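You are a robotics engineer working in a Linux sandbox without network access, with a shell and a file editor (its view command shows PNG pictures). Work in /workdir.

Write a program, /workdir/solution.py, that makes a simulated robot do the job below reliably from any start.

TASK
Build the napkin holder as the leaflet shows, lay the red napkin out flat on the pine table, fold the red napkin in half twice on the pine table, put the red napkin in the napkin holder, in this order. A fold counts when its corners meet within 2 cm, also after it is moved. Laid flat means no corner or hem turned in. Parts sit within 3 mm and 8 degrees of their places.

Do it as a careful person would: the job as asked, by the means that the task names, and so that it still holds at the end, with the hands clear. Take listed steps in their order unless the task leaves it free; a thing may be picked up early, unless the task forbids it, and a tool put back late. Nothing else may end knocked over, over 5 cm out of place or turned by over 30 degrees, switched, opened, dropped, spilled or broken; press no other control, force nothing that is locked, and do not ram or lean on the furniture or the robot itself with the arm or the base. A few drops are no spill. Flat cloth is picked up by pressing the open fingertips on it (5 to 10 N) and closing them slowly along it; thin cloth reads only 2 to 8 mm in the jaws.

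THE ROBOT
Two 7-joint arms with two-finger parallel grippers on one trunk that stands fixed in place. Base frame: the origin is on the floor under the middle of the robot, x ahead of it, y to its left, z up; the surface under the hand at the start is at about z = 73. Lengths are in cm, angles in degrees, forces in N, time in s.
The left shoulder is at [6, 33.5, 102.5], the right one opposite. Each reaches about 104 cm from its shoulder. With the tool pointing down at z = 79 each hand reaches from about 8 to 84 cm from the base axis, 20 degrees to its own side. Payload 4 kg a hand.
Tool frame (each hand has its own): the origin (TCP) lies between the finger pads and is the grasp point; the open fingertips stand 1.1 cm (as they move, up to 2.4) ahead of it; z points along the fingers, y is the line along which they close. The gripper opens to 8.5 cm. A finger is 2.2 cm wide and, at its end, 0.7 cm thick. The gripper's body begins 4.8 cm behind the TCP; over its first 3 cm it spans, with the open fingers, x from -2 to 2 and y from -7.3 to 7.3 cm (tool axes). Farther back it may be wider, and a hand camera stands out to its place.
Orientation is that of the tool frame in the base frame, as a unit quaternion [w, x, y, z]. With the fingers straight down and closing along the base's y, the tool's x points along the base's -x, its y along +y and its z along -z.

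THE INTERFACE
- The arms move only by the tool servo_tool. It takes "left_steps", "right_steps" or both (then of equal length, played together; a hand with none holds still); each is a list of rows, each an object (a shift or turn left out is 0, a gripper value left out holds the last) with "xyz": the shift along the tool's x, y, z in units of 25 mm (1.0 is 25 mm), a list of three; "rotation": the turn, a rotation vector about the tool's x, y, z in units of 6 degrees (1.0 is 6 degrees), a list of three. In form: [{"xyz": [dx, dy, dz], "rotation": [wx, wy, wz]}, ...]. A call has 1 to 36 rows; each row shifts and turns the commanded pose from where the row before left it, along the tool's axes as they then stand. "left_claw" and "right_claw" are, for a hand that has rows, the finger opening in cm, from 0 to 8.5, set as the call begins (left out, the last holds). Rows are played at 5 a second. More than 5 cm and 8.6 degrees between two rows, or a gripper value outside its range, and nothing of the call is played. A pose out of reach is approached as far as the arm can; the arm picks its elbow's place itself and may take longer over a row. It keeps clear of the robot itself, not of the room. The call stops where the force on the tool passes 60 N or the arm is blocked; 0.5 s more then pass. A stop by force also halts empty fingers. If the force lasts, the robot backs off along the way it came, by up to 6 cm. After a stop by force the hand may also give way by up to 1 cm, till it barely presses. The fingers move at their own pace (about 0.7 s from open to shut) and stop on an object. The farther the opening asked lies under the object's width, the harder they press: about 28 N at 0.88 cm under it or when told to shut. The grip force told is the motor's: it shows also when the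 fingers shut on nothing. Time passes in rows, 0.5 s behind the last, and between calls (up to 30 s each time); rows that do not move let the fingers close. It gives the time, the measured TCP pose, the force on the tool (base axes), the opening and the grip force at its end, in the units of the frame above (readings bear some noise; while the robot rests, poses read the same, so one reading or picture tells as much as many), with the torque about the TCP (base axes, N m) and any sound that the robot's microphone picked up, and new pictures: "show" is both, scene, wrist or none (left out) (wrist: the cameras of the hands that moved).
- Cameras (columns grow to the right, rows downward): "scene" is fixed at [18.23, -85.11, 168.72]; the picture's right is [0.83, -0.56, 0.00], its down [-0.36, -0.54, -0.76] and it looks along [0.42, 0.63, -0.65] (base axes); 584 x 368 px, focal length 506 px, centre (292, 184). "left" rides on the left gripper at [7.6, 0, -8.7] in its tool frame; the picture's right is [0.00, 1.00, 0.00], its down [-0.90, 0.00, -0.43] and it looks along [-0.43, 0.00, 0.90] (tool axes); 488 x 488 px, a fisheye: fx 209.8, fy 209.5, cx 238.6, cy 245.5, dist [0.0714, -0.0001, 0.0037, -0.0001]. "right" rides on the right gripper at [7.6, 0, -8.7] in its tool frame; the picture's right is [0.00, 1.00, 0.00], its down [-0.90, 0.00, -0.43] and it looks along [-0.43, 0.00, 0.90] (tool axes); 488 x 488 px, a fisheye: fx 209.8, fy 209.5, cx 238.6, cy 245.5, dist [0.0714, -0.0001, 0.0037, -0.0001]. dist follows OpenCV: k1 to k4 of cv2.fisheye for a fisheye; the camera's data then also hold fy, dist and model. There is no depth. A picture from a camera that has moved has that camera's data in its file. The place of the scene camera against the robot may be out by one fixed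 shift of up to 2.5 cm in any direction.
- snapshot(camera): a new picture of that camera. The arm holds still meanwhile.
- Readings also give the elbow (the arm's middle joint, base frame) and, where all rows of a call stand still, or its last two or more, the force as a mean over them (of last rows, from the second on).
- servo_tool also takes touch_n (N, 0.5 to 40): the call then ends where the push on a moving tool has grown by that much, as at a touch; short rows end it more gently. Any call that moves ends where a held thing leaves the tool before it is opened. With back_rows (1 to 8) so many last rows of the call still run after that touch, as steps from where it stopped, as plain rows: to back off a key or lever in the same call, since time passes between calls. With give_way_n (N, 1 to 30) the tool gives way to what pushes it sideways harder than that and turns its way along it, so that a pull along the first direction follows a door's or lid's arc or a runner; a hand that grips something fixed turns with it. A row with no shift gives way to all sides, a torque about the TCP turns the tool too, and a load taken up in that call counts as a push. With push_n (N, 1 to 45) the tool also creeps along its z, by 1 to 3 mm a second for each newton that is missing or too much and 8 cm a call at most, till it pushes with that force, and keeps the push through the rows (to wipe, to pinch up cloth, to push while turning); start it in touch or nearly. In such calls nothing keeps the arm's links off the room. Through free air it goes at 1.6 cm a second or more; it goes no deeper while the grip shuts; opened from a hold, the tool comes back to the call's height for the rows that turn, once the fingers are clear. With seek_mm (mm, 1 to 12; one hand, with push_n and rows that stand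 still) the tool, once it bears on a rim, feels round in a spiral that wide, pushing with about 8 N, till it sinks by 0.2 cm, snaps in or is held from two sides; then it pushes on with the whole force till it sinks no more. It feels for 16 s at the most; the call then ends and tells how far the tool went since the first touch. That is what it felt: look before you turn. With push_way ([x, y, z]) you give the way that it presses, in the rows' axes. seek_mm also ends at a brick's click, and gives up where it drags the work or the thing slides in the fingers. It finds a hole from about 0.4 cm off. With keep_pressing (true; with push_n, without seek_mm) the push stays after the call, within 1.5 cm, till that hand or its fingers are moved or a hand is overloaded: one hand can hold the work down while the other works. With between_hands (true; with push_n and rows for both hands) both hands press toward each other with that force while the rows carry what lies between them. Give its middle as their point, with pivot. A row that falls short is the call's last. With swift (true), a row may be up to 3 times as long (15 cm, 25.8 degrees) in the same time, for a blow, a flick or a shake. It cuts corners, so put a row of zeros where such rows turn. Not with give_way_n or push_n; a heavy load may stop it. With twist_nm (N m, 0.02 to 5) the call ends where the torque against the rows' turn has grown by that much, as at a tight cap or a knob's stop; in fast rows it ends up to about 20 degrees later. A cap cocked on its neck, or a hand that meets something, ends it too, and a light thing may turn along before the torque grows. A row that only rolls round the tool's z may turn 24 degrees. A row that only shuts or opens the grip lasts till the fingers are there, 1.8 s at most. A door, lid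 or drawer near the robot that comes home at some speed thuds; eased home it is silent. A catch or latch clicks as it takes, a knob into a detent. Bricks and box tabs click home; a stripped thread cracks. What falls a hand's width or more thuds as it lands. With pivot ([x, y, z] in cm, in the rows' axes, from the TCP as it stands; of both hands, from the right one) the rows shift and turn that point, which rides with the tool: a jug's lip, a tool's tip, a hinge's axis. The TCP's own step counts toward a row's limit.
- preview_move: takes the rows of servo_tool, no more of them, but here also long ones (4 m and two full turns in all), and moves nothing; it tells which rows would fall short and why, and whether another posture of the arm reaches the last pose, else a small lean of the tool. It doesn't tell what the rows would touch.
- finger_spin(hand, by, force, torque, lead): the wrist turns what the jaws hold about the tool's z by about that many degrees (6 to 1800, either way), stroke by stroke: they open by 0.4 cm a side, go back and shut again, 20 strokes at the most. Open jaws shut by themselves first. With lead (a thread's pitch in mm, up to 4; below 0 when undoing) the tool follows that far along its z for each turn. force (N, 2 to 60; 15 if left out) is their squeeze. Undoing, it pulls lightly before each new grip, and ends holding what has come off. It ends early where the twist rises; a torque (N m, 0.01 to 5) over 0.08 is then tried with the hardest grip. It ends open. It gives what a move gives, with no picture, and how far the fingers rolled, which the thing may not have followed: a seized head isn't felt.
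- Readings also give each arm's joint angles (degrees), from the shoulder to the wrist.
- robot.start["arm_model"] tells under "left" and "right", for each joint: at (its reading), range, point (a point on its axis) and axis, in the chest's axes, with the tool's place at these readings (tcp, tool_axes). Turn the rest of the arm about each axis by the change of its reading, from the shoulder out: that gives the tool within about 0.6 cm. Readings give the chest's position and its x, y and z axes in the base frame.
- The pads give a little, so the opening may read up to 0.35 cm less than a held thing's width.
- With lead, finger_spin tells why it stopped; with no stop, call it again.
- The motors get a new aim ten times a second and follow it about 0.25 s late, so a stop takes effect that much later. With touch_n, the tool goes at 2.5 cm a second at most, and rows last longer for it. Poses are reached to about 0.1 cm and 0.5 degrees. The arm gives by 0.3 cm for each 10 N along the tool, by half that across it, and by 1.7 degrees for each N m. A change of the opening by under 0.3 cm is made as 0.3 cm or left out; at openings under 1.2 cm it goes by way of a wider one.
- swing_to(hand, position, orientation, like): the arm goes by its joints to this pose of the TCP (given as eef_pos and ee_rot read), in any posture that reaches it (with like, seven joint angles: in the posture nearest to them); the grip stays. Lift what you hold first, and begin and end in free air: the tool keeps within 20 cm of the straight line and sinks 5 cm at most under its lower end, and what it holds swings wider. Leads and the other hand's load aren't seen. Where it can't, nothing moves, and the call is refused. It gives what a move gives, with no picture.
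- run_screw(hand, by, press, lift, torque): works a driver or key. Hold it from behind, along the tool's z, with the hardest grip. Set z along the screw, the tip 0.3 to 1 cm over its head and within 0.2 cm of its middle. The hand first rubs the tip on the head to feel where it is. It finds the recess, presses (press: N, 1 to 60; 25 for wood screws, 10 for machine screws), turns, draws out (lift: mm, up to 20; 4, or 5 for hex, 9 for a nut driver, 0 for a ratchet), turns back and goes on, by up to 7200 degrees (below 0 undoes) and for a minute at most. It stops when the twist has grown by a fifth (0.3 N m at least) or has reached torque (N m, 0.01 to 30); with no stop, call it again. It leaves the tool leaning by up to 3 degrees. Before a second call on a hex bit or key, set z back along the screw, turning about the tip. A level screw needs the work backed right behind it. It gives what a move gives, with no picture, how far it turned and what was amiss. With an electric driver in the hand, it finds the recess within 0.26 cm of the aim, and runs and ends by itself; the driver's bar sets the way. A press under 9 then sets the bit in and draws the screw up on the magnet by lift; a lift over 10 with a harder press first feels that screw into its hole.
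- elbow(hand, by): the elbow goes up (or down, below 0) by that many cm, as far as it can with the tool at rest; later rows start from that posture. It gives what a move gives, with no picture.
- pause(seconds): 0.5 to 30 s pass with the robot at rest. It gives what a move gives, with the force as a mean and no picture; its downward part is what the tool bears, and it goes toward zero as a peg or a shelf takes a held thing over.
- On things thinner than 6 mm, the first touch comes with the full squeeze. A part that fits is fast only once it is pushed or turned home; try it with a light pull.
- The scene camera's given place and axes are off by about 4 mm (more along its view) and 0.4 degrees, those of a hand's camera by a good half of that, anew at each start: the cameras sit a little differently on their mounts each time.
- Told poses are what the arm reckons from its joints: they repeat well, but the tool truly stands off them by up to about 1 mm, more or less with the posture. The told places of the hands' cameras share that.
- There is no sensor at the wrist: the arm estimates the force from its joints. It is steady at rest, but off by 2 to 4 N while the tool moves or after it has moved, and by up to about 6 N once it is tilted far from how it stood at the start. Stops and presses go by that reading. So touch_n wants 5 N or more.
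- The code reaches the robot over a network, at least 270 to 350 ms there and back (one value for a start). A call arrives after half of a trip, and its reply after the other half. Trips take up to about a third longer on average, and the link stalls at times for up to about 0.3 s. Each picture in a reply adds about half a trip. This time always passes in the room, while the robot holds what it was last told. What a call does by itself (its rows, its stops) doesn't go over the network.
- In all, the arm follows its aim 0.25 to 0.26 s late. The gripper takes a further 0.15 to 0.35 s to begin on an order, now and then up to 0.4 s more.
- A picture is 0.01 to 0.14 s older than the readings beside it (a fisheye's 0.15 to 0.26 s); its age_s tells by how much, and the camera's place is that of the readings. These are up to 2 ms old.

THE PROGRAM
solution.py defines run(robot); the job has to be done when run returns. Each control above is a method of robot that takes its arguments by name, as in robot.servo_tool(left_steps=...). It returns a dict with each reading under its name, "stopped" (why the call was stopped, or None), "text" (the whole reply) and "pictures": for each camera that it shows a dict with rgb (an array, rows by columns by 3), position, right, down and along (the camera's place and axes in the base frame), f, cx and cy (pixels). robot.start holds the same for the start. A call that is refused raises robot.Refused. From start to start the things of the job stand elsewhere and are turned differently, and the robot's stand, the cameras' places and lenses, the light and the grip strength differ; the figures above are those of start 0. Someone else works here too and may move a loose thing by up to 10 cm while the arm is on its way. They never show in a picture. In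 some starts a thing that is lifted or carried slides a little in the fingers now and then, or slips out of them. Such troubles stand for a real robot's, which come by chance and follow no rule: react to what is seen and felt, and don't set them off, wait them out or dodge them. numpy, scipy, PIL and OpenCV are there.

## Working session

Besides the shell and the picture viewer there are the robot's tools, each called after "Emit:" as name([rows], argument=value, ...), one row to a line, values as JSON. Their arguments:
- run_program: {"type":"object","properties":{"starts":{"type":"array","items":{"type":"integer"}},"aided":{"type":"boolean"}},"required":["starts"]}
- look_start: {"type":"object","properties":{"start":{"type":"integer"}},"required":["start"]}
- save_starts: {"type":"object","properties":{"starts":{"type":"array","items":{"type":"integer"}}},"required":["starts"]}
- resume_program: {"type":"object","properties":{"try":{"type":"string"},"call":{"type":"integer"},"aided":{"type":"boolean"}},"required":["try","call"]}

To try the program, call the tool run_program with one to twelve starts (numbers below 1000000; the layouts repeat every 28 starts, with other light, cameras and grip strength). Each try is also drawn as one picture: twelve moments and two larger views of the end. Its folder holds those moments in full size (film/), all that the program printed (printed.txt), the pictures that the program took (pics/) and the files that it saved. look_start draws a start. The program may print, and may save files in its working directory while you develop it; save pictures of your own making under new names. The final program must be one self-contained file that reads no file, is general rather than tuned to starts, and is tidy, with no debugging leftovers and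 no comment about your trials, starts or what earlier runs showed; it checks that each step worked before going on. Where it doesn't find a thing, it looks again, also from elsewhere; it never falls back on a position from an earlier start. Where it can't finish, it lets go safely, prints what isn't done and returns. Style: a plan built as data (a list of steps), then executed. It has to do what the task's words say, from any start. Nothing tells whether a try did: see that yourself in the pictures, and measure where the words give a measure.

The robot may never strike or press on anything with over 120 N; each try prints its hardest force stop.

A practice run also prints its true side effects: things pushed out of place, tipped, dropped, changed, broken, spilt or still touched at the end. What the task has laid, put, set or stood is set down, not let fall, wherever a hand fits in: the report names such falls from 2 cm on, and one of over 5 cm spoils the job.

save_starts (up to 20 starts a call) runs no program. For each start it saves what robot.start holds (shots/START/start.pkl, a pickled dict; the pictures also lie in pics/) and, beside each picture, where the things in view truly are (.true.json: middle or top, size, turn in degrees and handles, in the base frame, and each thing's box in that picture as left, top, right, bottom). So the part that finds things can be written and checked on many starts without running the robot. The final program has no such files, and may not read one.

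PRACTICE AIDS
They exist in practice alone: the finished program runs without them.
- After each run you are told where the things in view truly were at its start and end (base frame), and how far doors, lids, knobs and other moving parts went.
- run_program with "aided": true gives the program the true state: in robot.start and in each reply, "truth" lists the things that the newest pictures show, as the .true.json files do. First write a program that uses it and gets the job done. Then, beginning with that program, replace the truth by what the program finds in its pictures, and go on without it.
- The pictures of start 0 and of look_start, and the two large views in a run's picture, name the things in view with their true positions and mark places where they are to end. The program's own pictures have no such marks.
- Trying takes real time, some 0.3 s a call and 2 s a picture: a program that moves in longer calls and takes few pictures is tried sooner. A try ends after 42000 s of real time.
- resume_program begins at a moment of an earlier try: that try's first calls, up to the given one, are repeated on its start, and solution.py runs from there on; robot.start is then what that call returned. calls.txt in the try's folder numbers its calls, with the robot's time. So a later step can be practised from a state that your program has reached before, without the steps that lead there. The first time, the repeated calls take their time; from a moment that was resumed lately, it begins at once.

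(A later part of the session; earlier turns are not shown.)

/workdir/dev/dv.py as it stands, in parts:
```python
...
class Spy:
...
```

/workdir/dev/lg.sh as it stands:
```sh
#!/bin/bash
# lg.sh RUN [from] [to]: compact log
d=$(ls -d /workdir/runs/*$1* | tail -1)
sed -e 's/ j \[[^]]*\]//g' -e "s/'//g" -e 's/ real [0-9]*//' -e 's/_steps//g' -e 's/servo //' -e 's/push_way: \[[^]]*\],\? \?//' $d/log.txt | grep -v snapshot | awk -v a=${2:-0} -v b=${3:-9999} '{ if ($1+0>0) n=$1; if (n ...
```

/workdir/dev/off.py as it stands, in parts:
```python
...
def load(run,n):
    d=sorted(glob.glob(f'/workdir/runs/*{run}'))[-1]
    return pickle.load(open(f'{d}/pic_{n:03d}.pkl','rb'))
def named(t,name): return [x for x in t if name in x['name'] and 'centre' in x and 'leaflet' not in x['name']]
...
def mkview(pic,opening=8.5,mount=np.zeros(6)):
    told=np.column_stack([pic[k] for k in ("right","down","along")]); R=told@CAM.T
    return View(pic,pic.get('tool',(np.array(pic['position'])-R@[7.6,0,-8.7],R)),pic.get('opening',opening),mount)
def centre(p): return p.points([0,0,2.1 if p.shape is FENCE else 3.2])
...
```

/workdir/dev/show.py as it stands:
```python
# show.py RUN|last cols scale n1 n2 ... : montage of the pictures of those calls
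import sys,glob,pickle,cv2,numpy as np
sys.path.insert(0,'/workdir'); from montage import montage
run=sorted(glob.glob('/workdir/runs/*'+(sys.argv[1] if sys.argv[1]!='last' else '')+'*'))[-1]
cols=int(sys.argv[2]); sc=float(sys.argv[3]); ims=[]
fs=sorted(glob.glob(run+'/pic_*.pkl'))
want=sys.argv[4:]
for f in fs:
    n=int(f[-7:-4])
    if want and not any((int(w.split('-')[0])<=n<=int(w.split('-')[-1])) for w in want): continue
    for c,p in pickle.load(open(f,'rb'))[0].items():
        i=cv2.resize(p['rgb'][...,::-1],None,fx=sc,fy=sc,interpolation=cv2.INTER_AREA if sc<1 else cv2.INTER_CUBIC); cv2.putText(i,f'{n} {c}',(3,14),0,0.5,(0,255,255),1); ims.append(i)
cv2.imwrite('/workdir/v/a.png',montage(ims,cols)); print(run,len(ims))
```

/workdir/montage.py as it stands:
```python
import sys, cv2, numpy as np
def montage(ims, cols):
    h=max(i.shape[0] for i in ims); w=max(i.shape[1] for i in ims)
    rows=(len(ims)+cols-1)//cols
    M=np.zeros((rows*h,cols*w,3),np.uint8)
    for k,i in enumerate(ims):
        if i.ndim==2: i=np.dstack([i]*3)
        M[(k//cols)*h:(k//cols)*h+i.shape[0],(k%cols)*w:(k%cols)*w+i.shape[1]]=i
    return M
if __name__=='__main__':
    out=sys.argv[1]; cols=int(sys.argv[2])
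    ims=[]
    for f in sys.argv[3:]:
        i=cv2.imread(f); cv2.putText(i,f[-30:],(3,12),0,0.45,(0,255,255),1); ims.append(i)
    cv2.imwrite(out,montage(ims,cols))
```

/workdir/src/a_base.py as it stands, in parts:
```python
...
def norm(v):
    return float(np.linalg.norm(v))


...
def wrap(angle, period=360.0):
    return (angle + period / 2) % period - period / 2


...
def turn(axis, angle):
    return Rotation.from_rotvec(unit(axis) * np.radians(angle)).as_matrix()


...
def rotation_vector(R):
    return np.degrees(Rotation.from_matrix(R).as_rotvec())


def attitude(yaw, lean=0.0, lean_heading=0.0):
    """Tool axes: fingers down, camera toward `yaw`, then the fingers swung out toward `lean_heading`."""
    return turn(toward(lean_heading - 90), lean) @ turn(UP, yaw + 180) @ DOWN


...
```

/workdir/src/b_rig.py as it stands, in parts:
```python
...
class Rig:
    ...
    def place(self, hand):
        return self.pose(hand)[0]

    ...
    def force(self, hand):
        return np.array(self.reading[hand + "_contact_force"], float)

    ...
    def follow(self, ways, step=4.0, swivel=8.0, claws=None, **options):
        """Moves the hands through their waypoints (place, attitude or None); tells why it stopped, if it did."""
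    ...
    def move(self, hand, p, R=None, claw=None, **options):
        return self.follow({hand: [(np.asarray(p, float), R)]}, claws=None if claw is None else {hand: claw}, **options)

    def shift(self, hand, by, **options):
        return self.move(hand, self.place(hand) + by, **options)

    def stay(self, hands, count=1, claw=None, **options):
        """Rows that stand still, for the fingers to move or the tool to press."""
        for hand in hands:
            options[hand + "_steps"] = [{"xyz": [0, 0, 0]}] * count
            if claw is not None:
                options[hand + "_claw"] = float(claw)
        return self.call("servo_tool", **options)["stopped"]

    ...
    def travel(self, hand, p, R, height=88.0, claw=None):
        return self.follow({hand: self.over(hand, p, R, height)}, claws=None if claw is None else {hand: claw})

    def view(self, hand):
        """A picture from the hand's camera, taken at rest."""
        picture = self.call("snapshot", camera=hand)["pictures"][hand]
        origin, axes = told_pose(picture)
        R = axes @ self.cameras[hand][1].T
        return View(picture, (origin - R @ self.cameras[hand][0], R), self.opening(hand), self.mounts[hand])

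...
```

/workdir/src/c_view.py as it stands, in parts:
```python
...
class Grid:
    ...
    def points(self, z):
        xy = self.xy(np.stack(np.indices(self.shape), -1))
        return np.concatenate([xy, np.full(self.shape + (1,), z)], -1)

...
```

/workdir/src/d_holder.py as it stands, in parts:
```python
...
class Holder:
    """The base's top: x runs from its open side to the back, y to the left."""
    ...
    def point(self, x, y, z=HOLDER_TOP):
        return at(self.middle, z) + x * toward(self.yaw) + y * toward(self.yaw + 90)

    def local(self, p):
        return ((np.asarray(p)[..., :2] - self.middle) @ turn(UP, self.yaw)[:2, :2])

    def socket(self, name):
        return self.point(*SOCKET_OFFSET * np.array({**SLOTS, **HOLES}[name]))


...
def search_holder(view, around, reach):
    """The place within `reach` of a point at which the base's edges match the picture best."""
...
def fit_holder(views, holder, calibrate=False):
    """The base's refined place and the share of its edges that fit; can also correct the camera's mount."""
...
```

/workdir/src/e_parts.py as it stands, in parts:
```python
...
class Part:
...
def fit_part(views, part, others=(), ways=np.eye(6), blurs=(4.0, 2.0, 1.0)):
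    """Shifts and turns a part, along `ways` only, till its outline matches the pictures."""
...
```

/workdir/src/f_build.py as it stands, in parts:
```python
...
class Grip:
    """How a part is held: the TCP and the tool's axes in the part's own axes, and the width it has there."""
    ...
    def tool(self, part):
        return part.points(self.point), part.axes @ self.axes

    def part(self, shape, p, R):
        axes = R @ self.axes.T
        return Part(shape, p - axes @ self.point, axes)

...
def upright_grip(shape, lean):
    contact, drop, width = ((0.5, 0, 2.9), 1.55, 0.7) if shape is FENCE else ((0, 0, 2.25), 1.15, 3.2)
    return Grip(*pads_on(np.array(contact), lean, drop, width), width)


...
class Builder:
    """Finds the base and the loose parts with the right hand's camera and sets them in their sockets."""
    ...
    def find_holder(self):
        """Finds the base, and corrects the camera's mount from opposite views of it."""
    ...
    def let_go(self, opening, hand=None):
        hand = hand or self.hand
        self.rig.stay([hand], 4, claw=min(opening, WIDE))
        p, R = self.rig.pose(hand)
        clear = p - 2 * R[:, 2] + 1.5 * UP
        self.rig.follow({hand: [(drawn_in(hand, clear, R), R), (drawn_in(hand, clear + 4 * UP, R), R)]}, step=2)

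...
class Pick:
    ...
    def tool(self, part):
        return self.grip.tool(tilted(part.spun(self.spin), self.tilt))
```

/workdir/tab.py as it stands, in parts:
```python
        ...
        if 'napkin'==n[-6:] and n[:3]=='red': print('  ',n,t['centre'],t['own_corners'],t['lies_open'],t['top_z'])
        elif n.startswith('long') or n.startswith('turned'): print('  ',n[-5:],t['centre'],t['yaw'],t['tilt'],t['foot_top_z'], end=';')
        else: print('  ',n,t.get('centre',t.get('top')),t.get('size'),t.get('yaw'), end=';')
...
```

```bash
cd /workdir; dev/lg.sh 018_start0 0 100
```

```text
1 {left: 26, right: 26} t 5.9  | l [44.97, 44.97, 101.99] w 8.53 g 0.0 F [1.7, -0.6, -1.3] | r [55.04, -17.98, 97.0] w 8.53 g 0.0 F [-1.9, 0.6, -0.6]
2 {right: 1, right_claw: 8.5} t 6.9  | r [58.16, -17.44, 96.45] w 8.53 g 0.0 F [-0.9, -0.4, -1.0]
4 {right: 11, right_claw: 8.5} t 10.7  | r [69.73, -2.57, 89.43] w 8.53 g 0.1 F [-1.5, 0.4, -1.3]
6 {right: 23, right_claw: 8.5} t 16.6  | r [75.14, -7.04, 89.33] w 8.53 g 0.1 F [-1.4, -0.1, -1.8]
8 {right: 15, right_claw: 8.5} t 21.4  | r [69.06, -26.75, 91.54] w 8.53 g 0.2 F [-0.5, 1.5, -1.7]
10 {right: 5, right_claw: 8.5} t 23.8  | r [56.82, -39.8, 91.57] w 8.53 g 0.1 F [-0.9, 0.2, -1.4]
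12 {right: 5, right_claw: 8.5} t 26.2  | r [47.43, -23.97, 91.5] w 8.53 g 0.1 F [-0.6, -0.2, -2.1]
   >> back lean 40 3.0999999999999996 0 0 (0, -3)
14 {right: 12, right_claw: 8.5} t 38.0  | r [69.13, -32.68, 85.42] w 8.53 g 0.1 F [-2.4, 1.4, -2.5]
16 {right: 3, right_claw: 8.5} t 40.9  | r [77.65, -35.22, 85.48] w 8.53 g 0.1 F [-2.2, 0.0, -1.4]
18 {right: 4, right_claw: 3.1} t 44.8  | r [77.66, -35.24, 81.84] w 3.08 g 0.0 F [-1.5, 0.8, -1.4]
19 {right: 5, touch_n: 8} t 47.1  | r [77.67, -35.37, 78.1] w 3.08 g 0.1 F [-2.7, 0.8, 0.2]
20 {right: 5, right_claw: 0.0} t 49.5  | r [77.67, -35.35, 78.09] w 0.6 g 26.0 F [-2.7, 0.7, 0.4]
21 {right: 5} t 51.3  | r [77.62, -35.4, 84.13] w 0.6 g 27.0 F [-1.3, 0.4, -2.1]
22 {right: 11} t 54.4  | r [82.03, -7.6, 81.23] w 0.6 g 26.5 F [-2.0, 0.5, -1.5]
24 {right: 2} t 56.2  | r [82.07, -7.78, 80.18] w 0.6 g 27.0 F [-4.2, 1.9, 1.0]
25 {right: 5, touch_n: 6} t 58.2 stopped in row 5 (right hand): the force on the tool changed by as much as was asked; the  | r [82.1, -7.75, 79.17] w 0.6 g 25.9 F [-0.6, 1.2, -1.7]
26 {push_n: 12, right: 4} t 59.9  | r [82.14, -7.77, 79.14] w 0.6 g 27.2 F [-6.2, 0.6, 11.3]
27 {right: 4, right_claw: 1.8} t 62.7  | r [82.13, -7.78, 79.14] w 1.8 g 0.1 F [-1.4, 1.3, -0.8]
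28 {right: 5} t 64.5  | r [81.78, -9.04, 84.98] w 1.8 g 0.0 F [-0.7, -0.2, -3.2]
29 {right: 4, right_claw: 8.5} t 66.1  | r [73.48, -6.17, 85.97] w 8.53 g 0.0 F [-1.6, 0.0, -1.4]
31 {right: 3, right_claw: 8.5} t 68.5  | r [82.41, -7.32, 86.07] w 8.53 g 0.0 F [-2.7, 0.6, -1.7]
   >> seated? back [0.18 0.05 0.4 ] 0 0.63
   >> left lean 20 3.0999999999999996 0 0 (0, 0)
33 {right: 8, right_claw: 8.5} t 72.8  | r [60.99, -26.8, 85.46] w 8.53 g 0.0 F [-0.8, 0.2, -0.5]
35 {right: 3, right_claw: 8.5} t 75.5  | r [69.87, -28.39, 85.59] w 8.53 g 0.0 F [-1.8, 0.5, -2.1]
37 {right: 4, right_claw: 3.1} t 78.2  | r [69.93, -28.22, 81.75] w 3.08 g 0.0 F [-0.9, 1.1, 1.0]
38 {right: 5, touch_n: 8} t 80.4  | r [69.96, -28.37, 78.29] w 3.08 g 0.0 F [-1.3, 0.4, 0.2]
39 {right: 5, right_claw: 0.0} t 82.7  | r [69.95, -28.38, 78.29] w 0.6 g 26.4 F [-1.6, 0.3, -0.3]
40 {right: 5} t 84.5 stopped in row 5 (right hand): the held thing left the tool; the commanded pose is now the | r [70.0, -28.32, 84.34] w 0.0 g 22.1 F [-1.2, -0.9, -3.0]
41 {right: 18} t 88.9  | r [72.95, 5.34, 81.21] w 0.0 g 21.8 F [-1.1, 0.4, -1.7]
43 {right: 1} t 91.2  | r [73.03, 5.34, 80.38] w 0.0 g 22.9 F [-0.8, -0.6, -0.8]
44 {right: 5, touch_n: 6} t 93.0  | r [72.89, 5.48, 79.16] w 0.0 g 23.1 F [-0.5, 0.2, -2.0]
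45 {push_n: 12, right: 4} t 94.6  | r [72.9, 5.49, 77.71] w 0.0 g 22.8 F [-4.8, -1.4, 7.7]
46 {right: 4, right_claw: 1.2} t 97.0  | r [72.92, 5.46, 77.74] w 1.32 g 0.0 F [-0.7, -0.5, -1.4]
47 {right: 5} t 98.9  | r [72.2, 5.54, 84.23] w 1.2 g 0.0 F [-0.6, -0.5, -0.4]
48 {right: 4, right_claw: 8.5} t 101.0  | r [71.57, -3.55, 86.02] w 8.53 g 0.0 F [-0.6, 0.4, -1.8]
50 {right: 3, right_claw: 8.5} t 103.1  | r [72.97, 5.37, 86.0] w 8.53 g 0.0 F [-1.2, 0.1, -2.8]
   >> seated? left [-0.94  2.39 -1.59] 32 0.37
   >> right lean 0 3.0999999999999996 0 0 (0, 0)
52 {right: 14, right_claw: 8.5} t 107.6  | r [66.18, -27.15, 85.53] w 8.53 g 0.2 F [-1.1, 0.4, -1.7]
54 {right: 3, right_claw: 8.5} t 109.6  | r [75.13, -28.57, 85.44] w 8.53 g 0.0 F [-1.3, 0.7, -2.5]
56 {right: 4, right_claw: 3.1} t 112.3  | r [75.06, -28.86, 81.73] w 3.12 g 0.1 F [-0.1, -0.4, 0.5]
57 {right: 5, touch_n: 8} t 114.6  | r [75.07, -28.83, 78.01] w 3.12 g 0.1 F [-0.2, -0.5, -0.8]
58 {right: 5, right_claw: 0.0} t 117.0  | r [75.08, -28.8, 78.05] w 0.6 g 26.7 F [-0.4, -0.3, -0.6]
59 {right: 5} t 118.8  | r [75.1, -28.79, 83.96] w 0.6 g 25.7 F [-0.2, 0.2, -3.3]
60 {right: 15} t 122.8 stopped in row 15 (right hand): the force on the tool passed its limit at 60 N (the readin | r [69.96, -16.9, 81.96] w 0.0 g 21.4 F [-0.5, 0.8, -0.3] ## stops so far: 
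62 {right: 5, right_claw: 8.5} t 125.1  | r [68.14, -25.7, 86.1] w 8.47 g 0.0 F [0.9, 0.4, -0.8] ## stops so far: 1, the hardest at 60 N
64 {right: 3, right_claw: 8.5} t 127.1  | r [69.49, -16.81, 85.89] w 8.47 g 0.0 F [-0.8, -0.2, -1.9] ## stops so far: 1, the hardest at 60 N
   >> seated? right [-1.63  0.78  0.37] 24 0.34
   >> back left lean 30 5.6 345 0 (30, 0)
66 {right: 6, right_claw: 8.5} t 130.7  | r [61.56, -22.87, 85.54] w 8.47 g 0.1 F [-1.2, 1.3, -1.5] ## stops so far: 1, the hardest at 60 N
68 {right: 3, right_claw: 8.5} t 132.7  | r [61.92, -31.87, 85.52] w 8.47 g 0.1 F [-1.2, 1.8, -1.8] ## stops so far: 1, the hardest at 60 N
70 {right: 4, right_claw: 5.6} t 134.9  | r [61.83, -31.99, 81.43] w 5.6 g 0.0 F [-1.1, 0.6, -0.9] ## stops so far: 1, the hardest at 60 N
71 {right: 5, touch_n: 8} t 137.1  | r [61.92, -31.76, 77.92] w 5.6 g 0.1 F [-1.0, 1.4, -0.5] ## stops so far: 1, the hardest at 60 N
72 {right: 5, right_claw: 0.0} t 139.5  | r [61.89, -31.77, 77.93] w 3.15 g 27.4 F [-1.0, 1.4, -0.2] ## stops so far: 1, the hardest at 60 N
73 {right: 5} t 141.3  | r [61.9, -31.7, 83.93] w 3.15 g 28.3 F [-0.8, 0.2, -2.5] ## stops so far: 1, the hardest at 60 N
74 {right: 14} t 145.0  | r [83.51, 3.34, 81.02] w 3.15 g 27.4 F [-2.1, 1.5, -1.9] ## stops so far: 1, the hardest at 60 N
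76 {right: 11, right_claw: 8.5} t 148.7  | r [58.08, -17.38, 96.73] w 8.53 g 0.1 F [-0.2, 0.5, -1.8] ## stops so far: 1, the hardest at 60 N
78 {right: 11, right_claw: 8.5} t 153.1  | r [69.51, -2.92, 89.23] w 8.53 g 0.1 F [-1.9, 0.0, -0.5] ## stops so far: 1, the hardest at 60 N
80 {right: 23, right_claw: 8.5} t 158.9  | r [74.55, -7.37, 89.38] w 8.53 g 0.0 F [-0.8, 0.3, -2.1] ## stops so far: 1, the hardest at 60 N
82 {right: 16} t 163.7  | r [83.26, 3.52, 80.89] w 8.53 g 0.2 F [-0.7, 0.5, -0.5] ## stops so far: 1, the hardest at 60 N
84 {right: 5, right_claw: 8.5} t 165.9  | r [86.96, -4.65, 85.96] w 8.53 g 0.1 F [-1.7, 0.7, -2.1] ## stops so far: 1, the hardest at 60 N
86 {right: 3, right_claw: 8.5} t 168.1  | r [83.88, 3.65, 86.01] w 8.53 g 0.1 F [-0.6, 0.5, -1.1] ## stops so far: 1, the hardest at 60 N
   >> seated? back left [-3.47  1.48 -8.65] 27 0.0
   >> back right lean 10 5.6 0 0 (15, 0)
88 {right: 9, right_claw: 8.5} t 173.1  | r [54.05, -16.27, 85.53] w 8.53 g 0.1 F [0.6, 0.4, -1.4] ## stops so far: 1, the hardest at 60 N
90 {right: 3, right_claw: 8.5} t 175.1  | r [56.19, -25.17, 85.53] w 8.53 g 0.0 F [-0.4, 1.6, -1.7] ## stops so far: 1, the hardest at 60 N
92 {right: 4, right_claw: 5.6} t 178.1  | r [56.19, -25.19, 81.47] w 5.65 g 0.1 F [-0.2, 0.9, -0.5] ## stops so far: 1, the hardest at 60 N
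93 {right: 5, touch_n: 8} t 180.3  | r [56.24, -25.2, 77.81] w 5.65 g 0.0 F [-0.5, 0.1, -0.7] ## stops so far: 1, the hardest at 60 N
94 {right: 5, right_claw: 0.0} t 182.5  | r [56.25, -25.21, 77.86] w 3.15 g 27.3 F [-0.5, 0.3, -0.7] ## stops so far: 1, the hardest at 60 N
95 {right: 5} t 185.1  | r [56.17, -25.12, 83.7] w 3.15 g 28.3 F [-1.1, 0.2, -2.1] ## stops so far: 1, the hardest at 60 N
96 {right: 10} t 188.0  | r [80.29, -18.49, 80.83] w 3.15 g 28.3 F [-0.8, 0.9, -0.6] ## stops so far: 1, the hardest at 60 N
98 {right: 1} t 190.3  | r [80.57, -18.57, 80.02] w 3.15 g 28.0 F [-1.1, 0.3, -0.6] ## stops so far: 1, the hardest at 60 N
99 {right: 6, touch_n: 6} t 192.6 stopped in row 6 (right hand): the force on the tool changed by as much as was asked; the  | r [80.69, -18.52, 79.45] w 3.15 g 27.3 F [-1.0, 0.9, -0.6] ## s
100 {push_n: 12, seek_mm: 4, right: 8} t 206.8 stopped in row 8 (right hand): it sank and bears again, or is held from two sides; the com | r [80.56, -19.04, 78.83] w 3.12 g 27.7 F [0.0, 0.4
```

```bash
cd /workdir; cat > dev/inhand.py <<'E'
exec(open('/workdir/dev/off.py').read())
d=sorted(glob.glob(f'/workdir/runs/*{sys.argv[1]}'))[-1]
for f in sorted(glob.glob(d+'/pic_*.pkl')):
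    p,t=pickle.load(open(f,'rb'))
    if 'right' not in p: continue
    v=mkview(p['right']); P,R=v.tool
    for x in named(t,'fence')+named(t,'tree'):
        if norm(np.array(x['centre'])-P)<4.5: print(f[-7:-4],x['name'][-5:],x['centre'],x['yaw'],x['tilt'],'tool',np.round((np.array(x['centre'])-P)@R,2))
E
python3 dev/inhand.py 018_start0; python3 dev/inhand.py 018_start20; dev/lg.sh 018_start20 | grep '>>'; python3 dev/show.py 018_start0 4 0.75 23 30 32 42 55 61 63 65 75 97 107 109
```

```text
023 fence [82.2, -7.3, 79.0] 81.0 5 tool [-1.09 -0.02  1.94]
075  tree [84.1, 3.5, 80.5] 50.0 0 tool [0.33 0.03 0.93]
097  tree [80.5, -18.5, 80.4] 171.0 0 tool [ 0.21 -0.02  0.57]
117  tree [62.1, 6.8, 80.6] 136.0 6 tool [0.02 0.09 0.32]
137  tree [59.0, -15.4, 80.4] 144.0 0 tool [ 0.13 -0.02  0.52]
023 fence [81.5, -8.8, 79.3] -85.0 11 tool [-0.77 -0.07  1.94]
042 fence [69.7, 1.2, 79.2] 6.0 0 tool [-0.57  0.03  1.86]
061 fence [71.9, -21.0, 79.1] -175.0 2 tool [-0.73 -0.01  2.11]
081  tree [80.9, 2.2, 80.2] 81.0 0 tool [ 0.3  -0.06  1.03]
121  tree [82.8, -20.0, 80.3] 162.0 0 tool [ 0.2  -0.02  0.83]
140  tree [58.4, -0.1, 80.4] -178.0 0 tool [-0.09 -0.09  0.37]
160  tree [60.1, -22.2, 80.4] -83.0 0 tool [-0.15 -0.02  0.52]
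   >> back lean 20 3.0999999999999996 0 0 (0, -11)
   >> seated? back [0.07 0.05 0.55] 12 0.78
   >> left lean 10 3.0999999999999996 0 0 (0, 0)
   >> seated? left [-0.02  0.02  0.54] 3 0.75
   >> right lean 20 3.0999999999999996 180 11 (0, 0)
   >> seated? right [-0.39 -0.32  0.59] 3 0.75
   >> back left lean 30 5.6 345 0 (30, 0)
   >> back right lean 20 5.6 15 0 (0, 0)
   >> seated? back right [-0.12  0.04 -0.39] 1 0.77
   >> front left lean 0 5.6 15 0 (30, 0)
   >> seated? front left [-0.15 -0.15 -0.06] 4 0.85
   >> front right lean 0 5.6 60 0 (15, 0)
   >> seated? front right [-0.25 -0.03 -0.18] 4 0.88
/workdir/runs/018_start0 12
```

View /workdir/v/a.png

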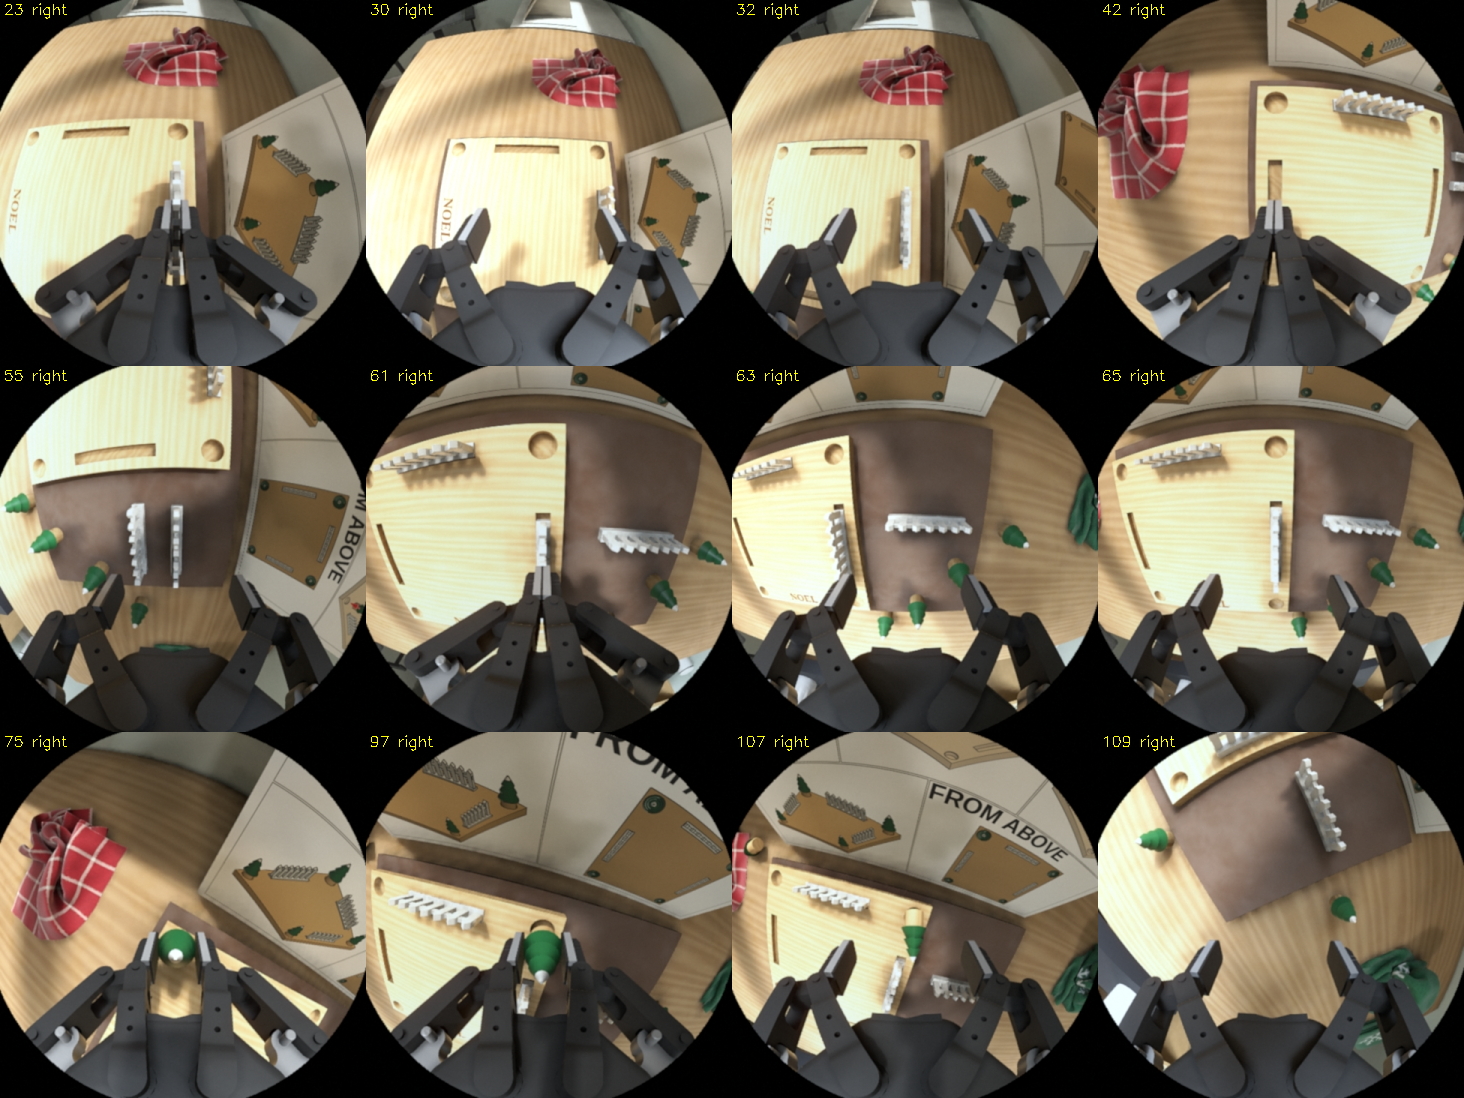

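```bash
cd /workdir; dev/lg.sh 018_start0 96 147 | sed 's/## stops.*//' | grep -E "seek|touch_n: 6|push_n|>>|right: 1}" | cut -c1-260; W=300 dev/lg.sh 018_start20 | grep -E "seek|touch_n: 6|push_n" | sed 's/stopped in row//; s/the force on the tool changed by as much as was asked; the/TOUCH/'; python3 - <<'E'
exec(open('/workdir/dev/off.py').read())
for n in (97,107,117,127,137,147):
    p,t=load('018_start0',n); h=named(t,'napkin holder')
    if not h: continue
    H=Holder(np.array(h[0]['centre'][:2]),h[0]['yaw']+90); print(n,h[0]['centre'],h[0]['yaw'],[(np.round(H.local(np.array(x['centre'])),1).tolist(),x['centre'][2],x['tilt']) for x in named(t,'tree')])
E
```

```text
98 {right: 1} t 190.3  | r [80.57, -18.57, 80.02] w 3.15 g 28.0 F [-1.1, 0.3, -0.6] 
99 {right: 6, touch_n: 6} t 192.6 stopped in row 6 (right hand): the force on the tool changed by as much as was asked; the  | r [80.69, -18.52, 79.45] w 3.15 g 27.3 F [-1.0, 0.9, -0.6] ## s
100 {push_n: 12, seek_mm: 4, right: 8} t 206.8 stopped in row 8 (right hand): it sank and bears again, or is held from two sides; the com | r [80.56, -19.04, 78.83] w 3.12 g 27.7 F [0.0, 0.4
101 {push_n: 12, right: 4} t 208.4  | r [80.56, -19.03, 78.82] w 3.12 g 27.6 F [-6.1, -0.8, 11.3] 
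   >> seated? back right [-3.28 -0.53  0.5 ] 44 0.64
   >> front left lean 0 5.6 45 0 (45, 0)
119 {right: 5, touch_n: 6} t 240.2  | r [62.64, 6.74, 79.17] w 3.12 g 28.3 F [-1.3, -1.0, 5.2] 
120 {push_n: 12, seek_mm: 4, right: 8} t 250.2 stopped in row 8 (right hand): it sank and bears again, or is held from two sides; the com | r [62.97, 6.82, 78.48] w 3.05 g 27.9 F [-0.7, -0.5
121 {push_n: 12, right: 4} t 251.8  | r [62.99, 6.83, 78.46] w 3.05 g 27.2 F [-5.1, -3.8, 12.2] 
   >> seated? front left [-0.41  0.18  0.34] 19 0.86
   >> front right lean 10 5.6 30 0 (30, 0)
138 {right: 1} t 280.2  | r [58.76, -15.44, 79.9] w 3.12 g 27.7 F [-0.5, 1.5, -0.5] 
139 {right: 5, touch_n: 6} t 282.2 stopped in row 5 (right hand): the force on the tool changed by as much as was asked; the  | r [58.8, -15.36, 79.29] w 3.12 g 28.0 F [-0.6, 1.1, -0.6] ## s
140 {push_n: 12, seek_mm: 4, right: 8} t 299.6  | r [59.7, -15.22, 78.29] w 3.12 g 28.4 F [-1.8, 2.1, 4.8] ## the right tool went since the first touch: [0.96, 0.16, -1.02] 
141 {push_n: 12, right: 4} t 301.2  | r [59.7, -15.22, 78.28] w 3.12 g 28.2 F [-4.3, 0.9, 11.8] 
   >> seated? front right [ 1.05 -0.32  0.29] 11 0.73
25 {right: 5, touch_n: 6} t 59.0  5 (right hand): TOUCH  | r [81.15, -8.77, 79.38] w 0.6 g 39.6 F [1.9, -1.3, 1.7]
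26 {push_n: 12, right: 4} t 60.6  | r [81.14, -8.76, 79.37] w 0.6 g 39.1 F [-3.2, -2.4, 10.8]
44 {right: 6, touch_n: 6} t 92.3  | r [70.01, 1.33, 79.06] w 0.6 g 38.8 F [0.7, -0.2, 1.6]
45 {push_n: 12, right: 4} t 93.9  | r [70.05, 1.35, 78.95] w 0.6 g 38.7 F [-3.4, -2.1, 12.4]
63 {right: 5, touch_n: 6} t 127.4  5 (right hand): TOUCH  | r [71.76, -20.98, 79.72] w 0.6 g 39.2 F [1.2, -1.7, 3.0]
64 {push_n: 12, seek_mm: 4, right: 8} t 144.8  | r [71.5, -21.32, 79.12] w 0.6 g 39.4 F [2.8, -7.0, 8.9] ## the right tool went since the first touch: [-0.24, -0.35, -0.55]
65 {push_n: 12, right: 4} t 146.4  | r [71.49, -21.3, 79.11] w 0.6 g 39.2 F [1.4, -7.2, 12.7]
123 {right: 5, touch_n: 6} t 270.2  | r [82.14, -20.59, 78.98] w 3.08 g 40.3 F [2.4, 0.5, 1.3]
124 {push_n: 12, right: 4} t 271.8  | r [82.19, -20.52, 78.77] w 3.08 g 40.9 F [-3.4, -1.6, 11.0]
142 {right: 5, touch_n: 6} t 302.2  5 (right hand): TOUCH  | r [58.65, 0.22, 79.18] w 3.12 g 40.9 F [-1.1, -2.0, 2.6]
143 {push_n: 12, seek_mm: 4, right: 8} t 305.5  8 (right hand): it sank and bears again, or is held from two sides; the com | r [58.62, 0.18, 78.51] w 3.12 g 40.9 F [-1.2, -2.2, 3.2] ## the right tool went since the first touch: [-0.03, -0.05, -0.68]
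144 {push_n: 12, right: 4} t 307.1  | r [58.63, 0.2, 78.5] w 3.12 g 40.5 F [-4.4, -4.4, 12.4]
162 {right: 5, touch_n: 6} t 336.3  5 (right hand): TOUCH  | r [60.3, -22.18, 79.22] w 3.12 g 41.1 F [-1.7, -1.5, -0.7]
163 {push_n: 12, seek_mm: 4, right: 8} t 353.9  | r [60.29, -22.09, 78.59] w 3.12 g 41.3 F [-2.3, 4.4, 8.8] ## the right tool went since the first touch: [0.03, 0.11, 0.0]
164 {push_n: 12, right: 4} t 355.5  | r [60.28, -22.1, 78.59] w 3.12 g 40.8 F [-2.8, 3.2, 12.2]
97 [71.1, -5.7, 75.0] -99.0 [([15.9, 20.5], 74.3, 104), ([1.1, -35.1], 76.2, 0), ([-16.6, -15.7], 76.2, 0), ([11.3, -11.2], 80.4, 0)]
107 [72.1, -6.2, 75.0] -99.0 [([14.8, 20.9], 74.3, 104), ([0.0, -34.7], 76.2, 0), ([-17.7, -15.4], 76.2, 0), ([9.3, -11.7], 77.7, 58)]
117 [72.1, -6.2, 75.0] -99.0 [([14.8, 20.9], 74.3, 104), ([-11.9, 11.3], 80.6, 6), ([-17.7, -15.4], 76.2, 0), ([9.3, -11.7], 77.7, 58)]
127 [71.8, -5.9, 75.0] -99.0 [([15.2, 20.6], 74.3, 104), ([-10.4, 11.1], 78.4, 18), ([-17.4, -15.6], 76.2, 0), ([9.3, -11.7], 77.7, 58)]
137 [71.8, -5.9, 75.0] -99.0 [([15.2, 20.6], 74.3, 104), ([-10.4, 11.1], 78.4, 18), ([-11.2, -11.4], 80.4, 0), ([9.3, -11.7], 77.7, 58)]
147 [71.0, -6.4, 75.0] -98.0 [([16.2, 21.0], 74.3, 104), ([-10.3, 11.2], 78.4, 19), ([-9.5, -10.1], 77.6, 58), ([9.2, -11.6], 77.6, 58)]
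```

```bash
cd /workdir; cat > solution.py <<'E'
exec(open('/workdir/dev/off.py').read())
def edge_first(goal, grip, side, first, last):
    half = 0.7 if goal.shape is FENCE else 1.2
    end = 5.0 if goal.shape is FENCE else 0.0
    k = 1 if end else 0
    corner = np.array([end, side*half, 0])
    way=[]
    for x,y,depth,tilt,pitch in ((-0.35,-0.35,-0.8,first,2.5),(-0.35,-0.3,0.22,first,2.5),(0.15,-0.3,0.28,first,2.5),(0.15,-0.25,0.28,first,0),(0.05,0.15,0.3,first,0),(0,0.2,0.55,max(last,first*0.4),0),(0,0.15,0.8,last,0)):
        axes = goal.axes @ turn((1,0,0),-side*tilt) @ turn((0,1,0),pitch*k)
        spot = goal.points(corner+[x*k,side*y,SOCKET_DEPTH-depth])
        way.append(grip.tool(Part(goal.shape, spot-axes@corner, axes)))
    return way
def run(robot):
    global SPY
    SPY=spy=Spy(robot); rig=Rig(spy); b=Builder(rig); H='right'
    rig.follow({'left':[([45,45,102],attitude(10,10))],'right':[([55,-18,97],attitude(15,15,15))]})
    b.find_holder()
    for shape,sock in ((TREE,'front right'),(FENCE,'right')):
      for off in ((0,0),(0.2,0),(-0.2,0),(0,0.2),(0,-0.2),(0.3,-0.15),(-0.3,0.15)):
        spy.snapshot(camera='right')
        ts=sorted(named(spy.truth,shape.name),key=lambda t:norm(np.array(t['centre'])-b.holder.socket(sock))+t['tilt'])
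        t=ts[0]; part=Part(shape,at(t['centre'],t['foot_top_z'][0]),turn(UP,wrap(t['yaw'],180) if shape is FENCE else 0))
        if t['tilt']>5: print('tilted'); break
        grip=upright_grip(shape,0); p,R=grip.tool(part)
        rig.travel(H,p+7*UP,R,claw=grip.width+2); rig.move(H,p+1.5*UP,R,step=2); rig.move(H,p,R,step=1); rig.stay([H],5,claw=0); e=rig.place(H)-p
        rig.shift(H,3*UP,step=1)
        grip=Grip(grip.point+e@part.axes*(1,0,1),grip.axes,grip.width)
        Rg=grip.tool(b.goal(shape,sock))[1]
        rig.travel(H,b.holder.point(-12,-3,87),Rg,height=87); v=rig.view(H); h0=b.holder; b.holder,share=fit_holder([v],b.holder)
        goal=b.goal(shape,sock); goal.foot=goal.points([*off,0])
        way=edge_first(goal,grip,-1,15,0)
        rig.travel(H,way[0][0]+1.5*UP,way[0][1],height=87); rig.move(H,*way[0],step=1); e0=rig.place(H)-way[0][0]
        st=rig.follow({H:way[1:]},step=0.4,swivel=4,touch_n=15); e1=rig.place(H)-way[-1][0]; F=rig.force(H)
        rig.stay([H],3,push_n=8); e2=rig.place(H)-way[-1][0]
        b.let_go(grip.width+1.2); v=rig.view(H); h1,_=fit_holder([v],b.holder)
        t=min(named(spy.truth,shape.name),key=lambda t:norm(np.array(t['centre'])-goal.foot))
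        print(shape.name,off,round(share,2),'e',np.round(e0,2),np.round(e1,2),round(e2[2],2),'F',F,bool(st),'->',t['foot_top_z'][0],t['tilt'],'holder',np.round(np.r_[h1.middle-b.holder.middle,h1.yaw-b.holder.yaw],2)); b.holder=h1
E
cat > dev/t_held.py <<'E'
exec(open('/workdir/dev/off.py').read())
for run,ns,leans in (('018_start0',(23,75,97,117,137),(40,30,10,0,10)),('018_start20',(23,42,61,81,121,140,160),(20,10,20,30,20,0,0))):
    vs=[mkview(load(run,n)[0]['right']) for n in (3,5,7)]
    fit_holder(vs,search_holder(vs[0],(67,-6),18),True); m=vs[0].mount
    for n,lean in zip(ns,leans):
        p,t=load(run,n); v=mkview(p['right'],mount=m); P,R=v.tool
        x=min(named(t,'fence')+named(t,'tree'),key=lambda x:norm(np.array(x['centre'])-P)); shape=FENCE if 'fence' in x['name'] else TREE
        e=upright_grip(shape,lean).part(shape,P,R)
        ways=np.array([np.r_[R[:,0],0,0,0],np.r_[R[:,2],0,0,0],np.r_[0,0,0,R[:,1]]])
        f=fit_part([v],e,(),ways,(2,1))
        print(n,shape.name,lean,'true-exp',np.round((x['centre']-centre(e))@e.axes,2),x['tilt'],'fit-exp',np.round((centre(f)-centre(e))@e.axes,2),np.round(rotation_vector(e.axes.T@f.axes)[1],1),'foot',np.round((f.foot-e.foot)@e.axes,2),round(f.match,2))
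E
python3 dev/t_held.py
```

```text
23 fence 40 true-exp [ 0.03  0.02 -0.33] 5 fit-exp [ 0.11  0.   -0.33] -1.6 foot [ 0.17  0.   -0.33] 0.43
75 tree 30 true-exp [ 0.06 -0.03 -0.13] 0 fit-exp [ 0.03  0.   -0.61] -2.1 foot [ 0.15  0.   -0.61] 0.75
97 tree 10 true-exp [ 0.06  0.02 -0.09] 0 fit-exp [ 0.12 -0.    0.25] 4.8 foot [-0.15 -0.    0.26] 0.92
117 tree 0 true-exp [ 0.02 -0.09 -0.04] 6 fit-exp [0.03 0.   0.09] 4.5 foot [-0.22  0.    0.1 ] 0.87
137 tree 10 true-exp [-0.02  0.02 -0.05] 0 fit-exp [0.06 0.   0.23] 4.8 foot [-0.21  0.    0.25] 0.93
23 fence 20 true-exp [ 0.02  0.07 -0.13] 11 fit-exp [ 0.01 -0.   -0.18] -3.2 foot [ 0.12 -0.   -0.17] 0.6
42 fence 10 true-exp [ 0.07 -0.03 -0.05] 0 fit-exp [-0.38 -0.   -2.15] -24.0 foot [ 0.48 -0.   -1.96] 0.63
61 fence 20 true-exp [ 0.12  0.01 -0.28] 2 fit-exp [-0.07  0.   -3.35] -32.5 foot [ 1.06  0.   -3.02] 0.54
81 tree 30 true-exp [ 0.09  0.06 -0.23] 0 fit-exp [ 0.17 -0.   -0.55] -2.1 foot [ 0.29 -0.   -0.55] 0.74
121 tree 20 true-exp [ 0.01  0.02 -0.2 ] 0 fit-exp [-0.04 -0.   -0.63] 0.9 foot [-0.09 -0.   -0.63] 0.87
140 tree 0 true-exp [-0.09  0.09 -0.09] 0 fit-exp [-0.27  0.   -0.44] 2.1 foot [-0.39  0.   -0.44] 0.92
160 tree 0 true-exp [-0.15  0.02 -0.24] 0 fit-exp [-0.31  0.   -0.56] 1.3 foot [-0.38  0.   -0.56] 0.93
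```

Emit:
run_program(starts=[1], aided=true)

```text
start 1: the program ran to its end; ended at 357 s after 217 calls; force stops 0; side effects: none; picture: runs/019_start1/film.png
truly, at the start (base frame, cm): napkin holder middle [67.8, -4.9, 75.0], turned -97.0 degrees; long picket fence middle [77.2, -29.2, 76.3], turned -97.0 degrees; long picket fence middle [69.1, -28.1, 76.3], turned 11.0 degrees; long picket fence middle [62.1, -33.0, 76.3], turned 179.0 degrees; turned green tree middle [57.8, -27.0, 77.4], turned 123.0 degrees; turned green tree middle [58.1, -39.7, 76.2], turned 85.0 degrees; turned green tree middle [45.6, -19.1, 76.2], turned 147.0 degrees; turned green tree middle [50.3, -27.2, 77.4], turned 69.0 degrees; red napkin middle [79.5, 31.6, 74.8], its own corners [[83.2, 34.3, 73.1], [85.4, 26.6, 73.3], [78.5, 23.2, 73.1], [72.9, 42.2, 73.2]], 28% lying open; pine table top [61.9, -25.7, 73.0], turned -97.0 degrees; napkin holder top [67.8, -4.9, 75.8], turned -97.0 degrees; brown project board middle [66.7, -13.2, 73.6], turned -97.0 degrees
truly, at the end (base frame, cm): napkin holder middle [67.1, -7.0, 75.0], turned -97.0 degrees; long picket fence middle [77.2, -29.2, 76.3], turned -97.0 degrees; long picket fence middle [65.4, -22.3, 74.8], turned -7.0 degrees; long picket fence middle [65.7, -18.1, 77.1], turned 173.0 degrees; turned green tree middle [73.3, -23.9, 75.5], turned -76.0 degrees; turned green tree middle [58.1, -39.7, 76.2], turned 85.0 degrees; turned green tree middle [53.0, -18.0, 77.6], turned 119.0 degrees; turned green tree middle [50.3, -27.2, 77.4], turned 69.0 degrees; red napkin middle [79.5, 31.6, 74.8], its own corners [[83.2, 34.3, 73.1], [85.4, 26.6, 73.3], [78.5, 23.2, 73.1], [72.9,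 42.2, 73.2]], 28% lying open; pine table top [61.9, -25.7, 73.0], turned -97.0 degrees; napkin holder top [67.1, -7.0, 75.8], turned -97.0 degrees; brown project board middle [66.7, -13.2, 73.6], turned -97.0 degrees; napkin holder leaflet middle [93.4, -16.7, 86.3], turned -97.0 degrees
tree (0, 0) 0.96 e [-0.07 -0.02 -0.02] [ 0.02 -0.03  0.  ] 0.0 F [-0.9 -0.5  0.8] False -> 75.0 0 holder [-0.03 -0.11  0.3 ]
tree (0.2, 0) 0.91 e [-0.03  0.06 -0.05] [ 0.03 -0.13  0.05] -0.03 F [-1.8 -0.3 -0.8] False -> 75.0 0 holder [ 0.01 -0.15  0.51]
tree (-0.2, 0) 0.99 e [-0.02  0.02  0.01] [ 0.03 -0.12  0.  ] -0.01 F [-1.9 -1.3  0.7] False -> 75.0 0 holder [-0.28 -0.18  0.26]
tree (0, 0.2) 0.97 e [0.01 0.03 0.04] [-0.03 -0.01  0.02] 0.01 F [-2.  -1.4  0.3] False -> 75.0 0 holder [-0.08  0.01 -0.16]
tree (0, -0.2) 0.93 e [0.04 0.01 0.01] [-0.02 -0.08 -0.01] -0.01 F [-2.4 -1.2  2.1] False -> 75.0 0 holder [-0.2  -0.22  0.77]
tree (0.3, -0.15) 0.89 e [-0.02 -0.02  0.03] [-0.05  0.01  0.69] 0.68 F [-0.4  0.9  0.8] True -> 75.0 13 holder [ 0.06 -0.17  0.45]
tree (-0.3, 0.15) 0.87 e [0.53 0.38 1.31] [ 0.78 -0.24  2.82] 2.78 F [-1.5 -0.6  0.7] True -> 74.3 58 holder [-0.03 -0.03 -0.  ]
fence (0, 0) 0.84 e [0.27 0.13 0.65] [ 0.16 -0.49  1.74] 1.72 F [-1.7 -0.7 -0.3] True -> 73.9 128 holder [0.03 0.05 0.04]
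fence (0.2, 0) 0.79 e [ 0.01 -0.01 -0.02] [-0.02  0.12  0.59] 0.57 F [-5.4  0.4  8.9] False -> 75.0 0 holder [0.04 0.01 0.13]
fence (-0.2, 0) 0.78 e [-0.09  0.01 -0.14] [ 0.09  0.   -0.01] -0.04 F [ 0.5  1.4 -0.1] False -> 75.0 0 holder [-0.1  -0.1  -0.29]
fence (0, 0.2) 0.69 e [-0.04 -0.03 -0.03] [-0.   -0.02  0.01] 0.0 F [-1.8 -0.8  1.4] False -> 75.0 0 holder [-0.08  0.02 -0.13]
fence (0, -0.2) 0.73 e [-0.02  0.1  -0.03] [-0.07 -0.11  0.  ] -0.02 F [ 0.2 -1.1  0. ] False -> 75.0 0 holder [-0.08 -0.45 -0.26]
fence (0.3, -0.15) 0.84 e [-0.04  0.06 -0.05] [ 0.01 -0.13  0.06] 0.0 F [-0.9 -1.1  0.5] False -> 75.0 0 holder [ 0.34 -0.41 -0.64]
fence (-0.3, 0.15) 0.75 e [-0.06 -0.   -0.1 ] [ 0.18 -0.05  0.65] 0.58 F [ 1.9 -0.3  7.2] False -> 75.0 0 holder [-0.07  0.01 -0.36]
```

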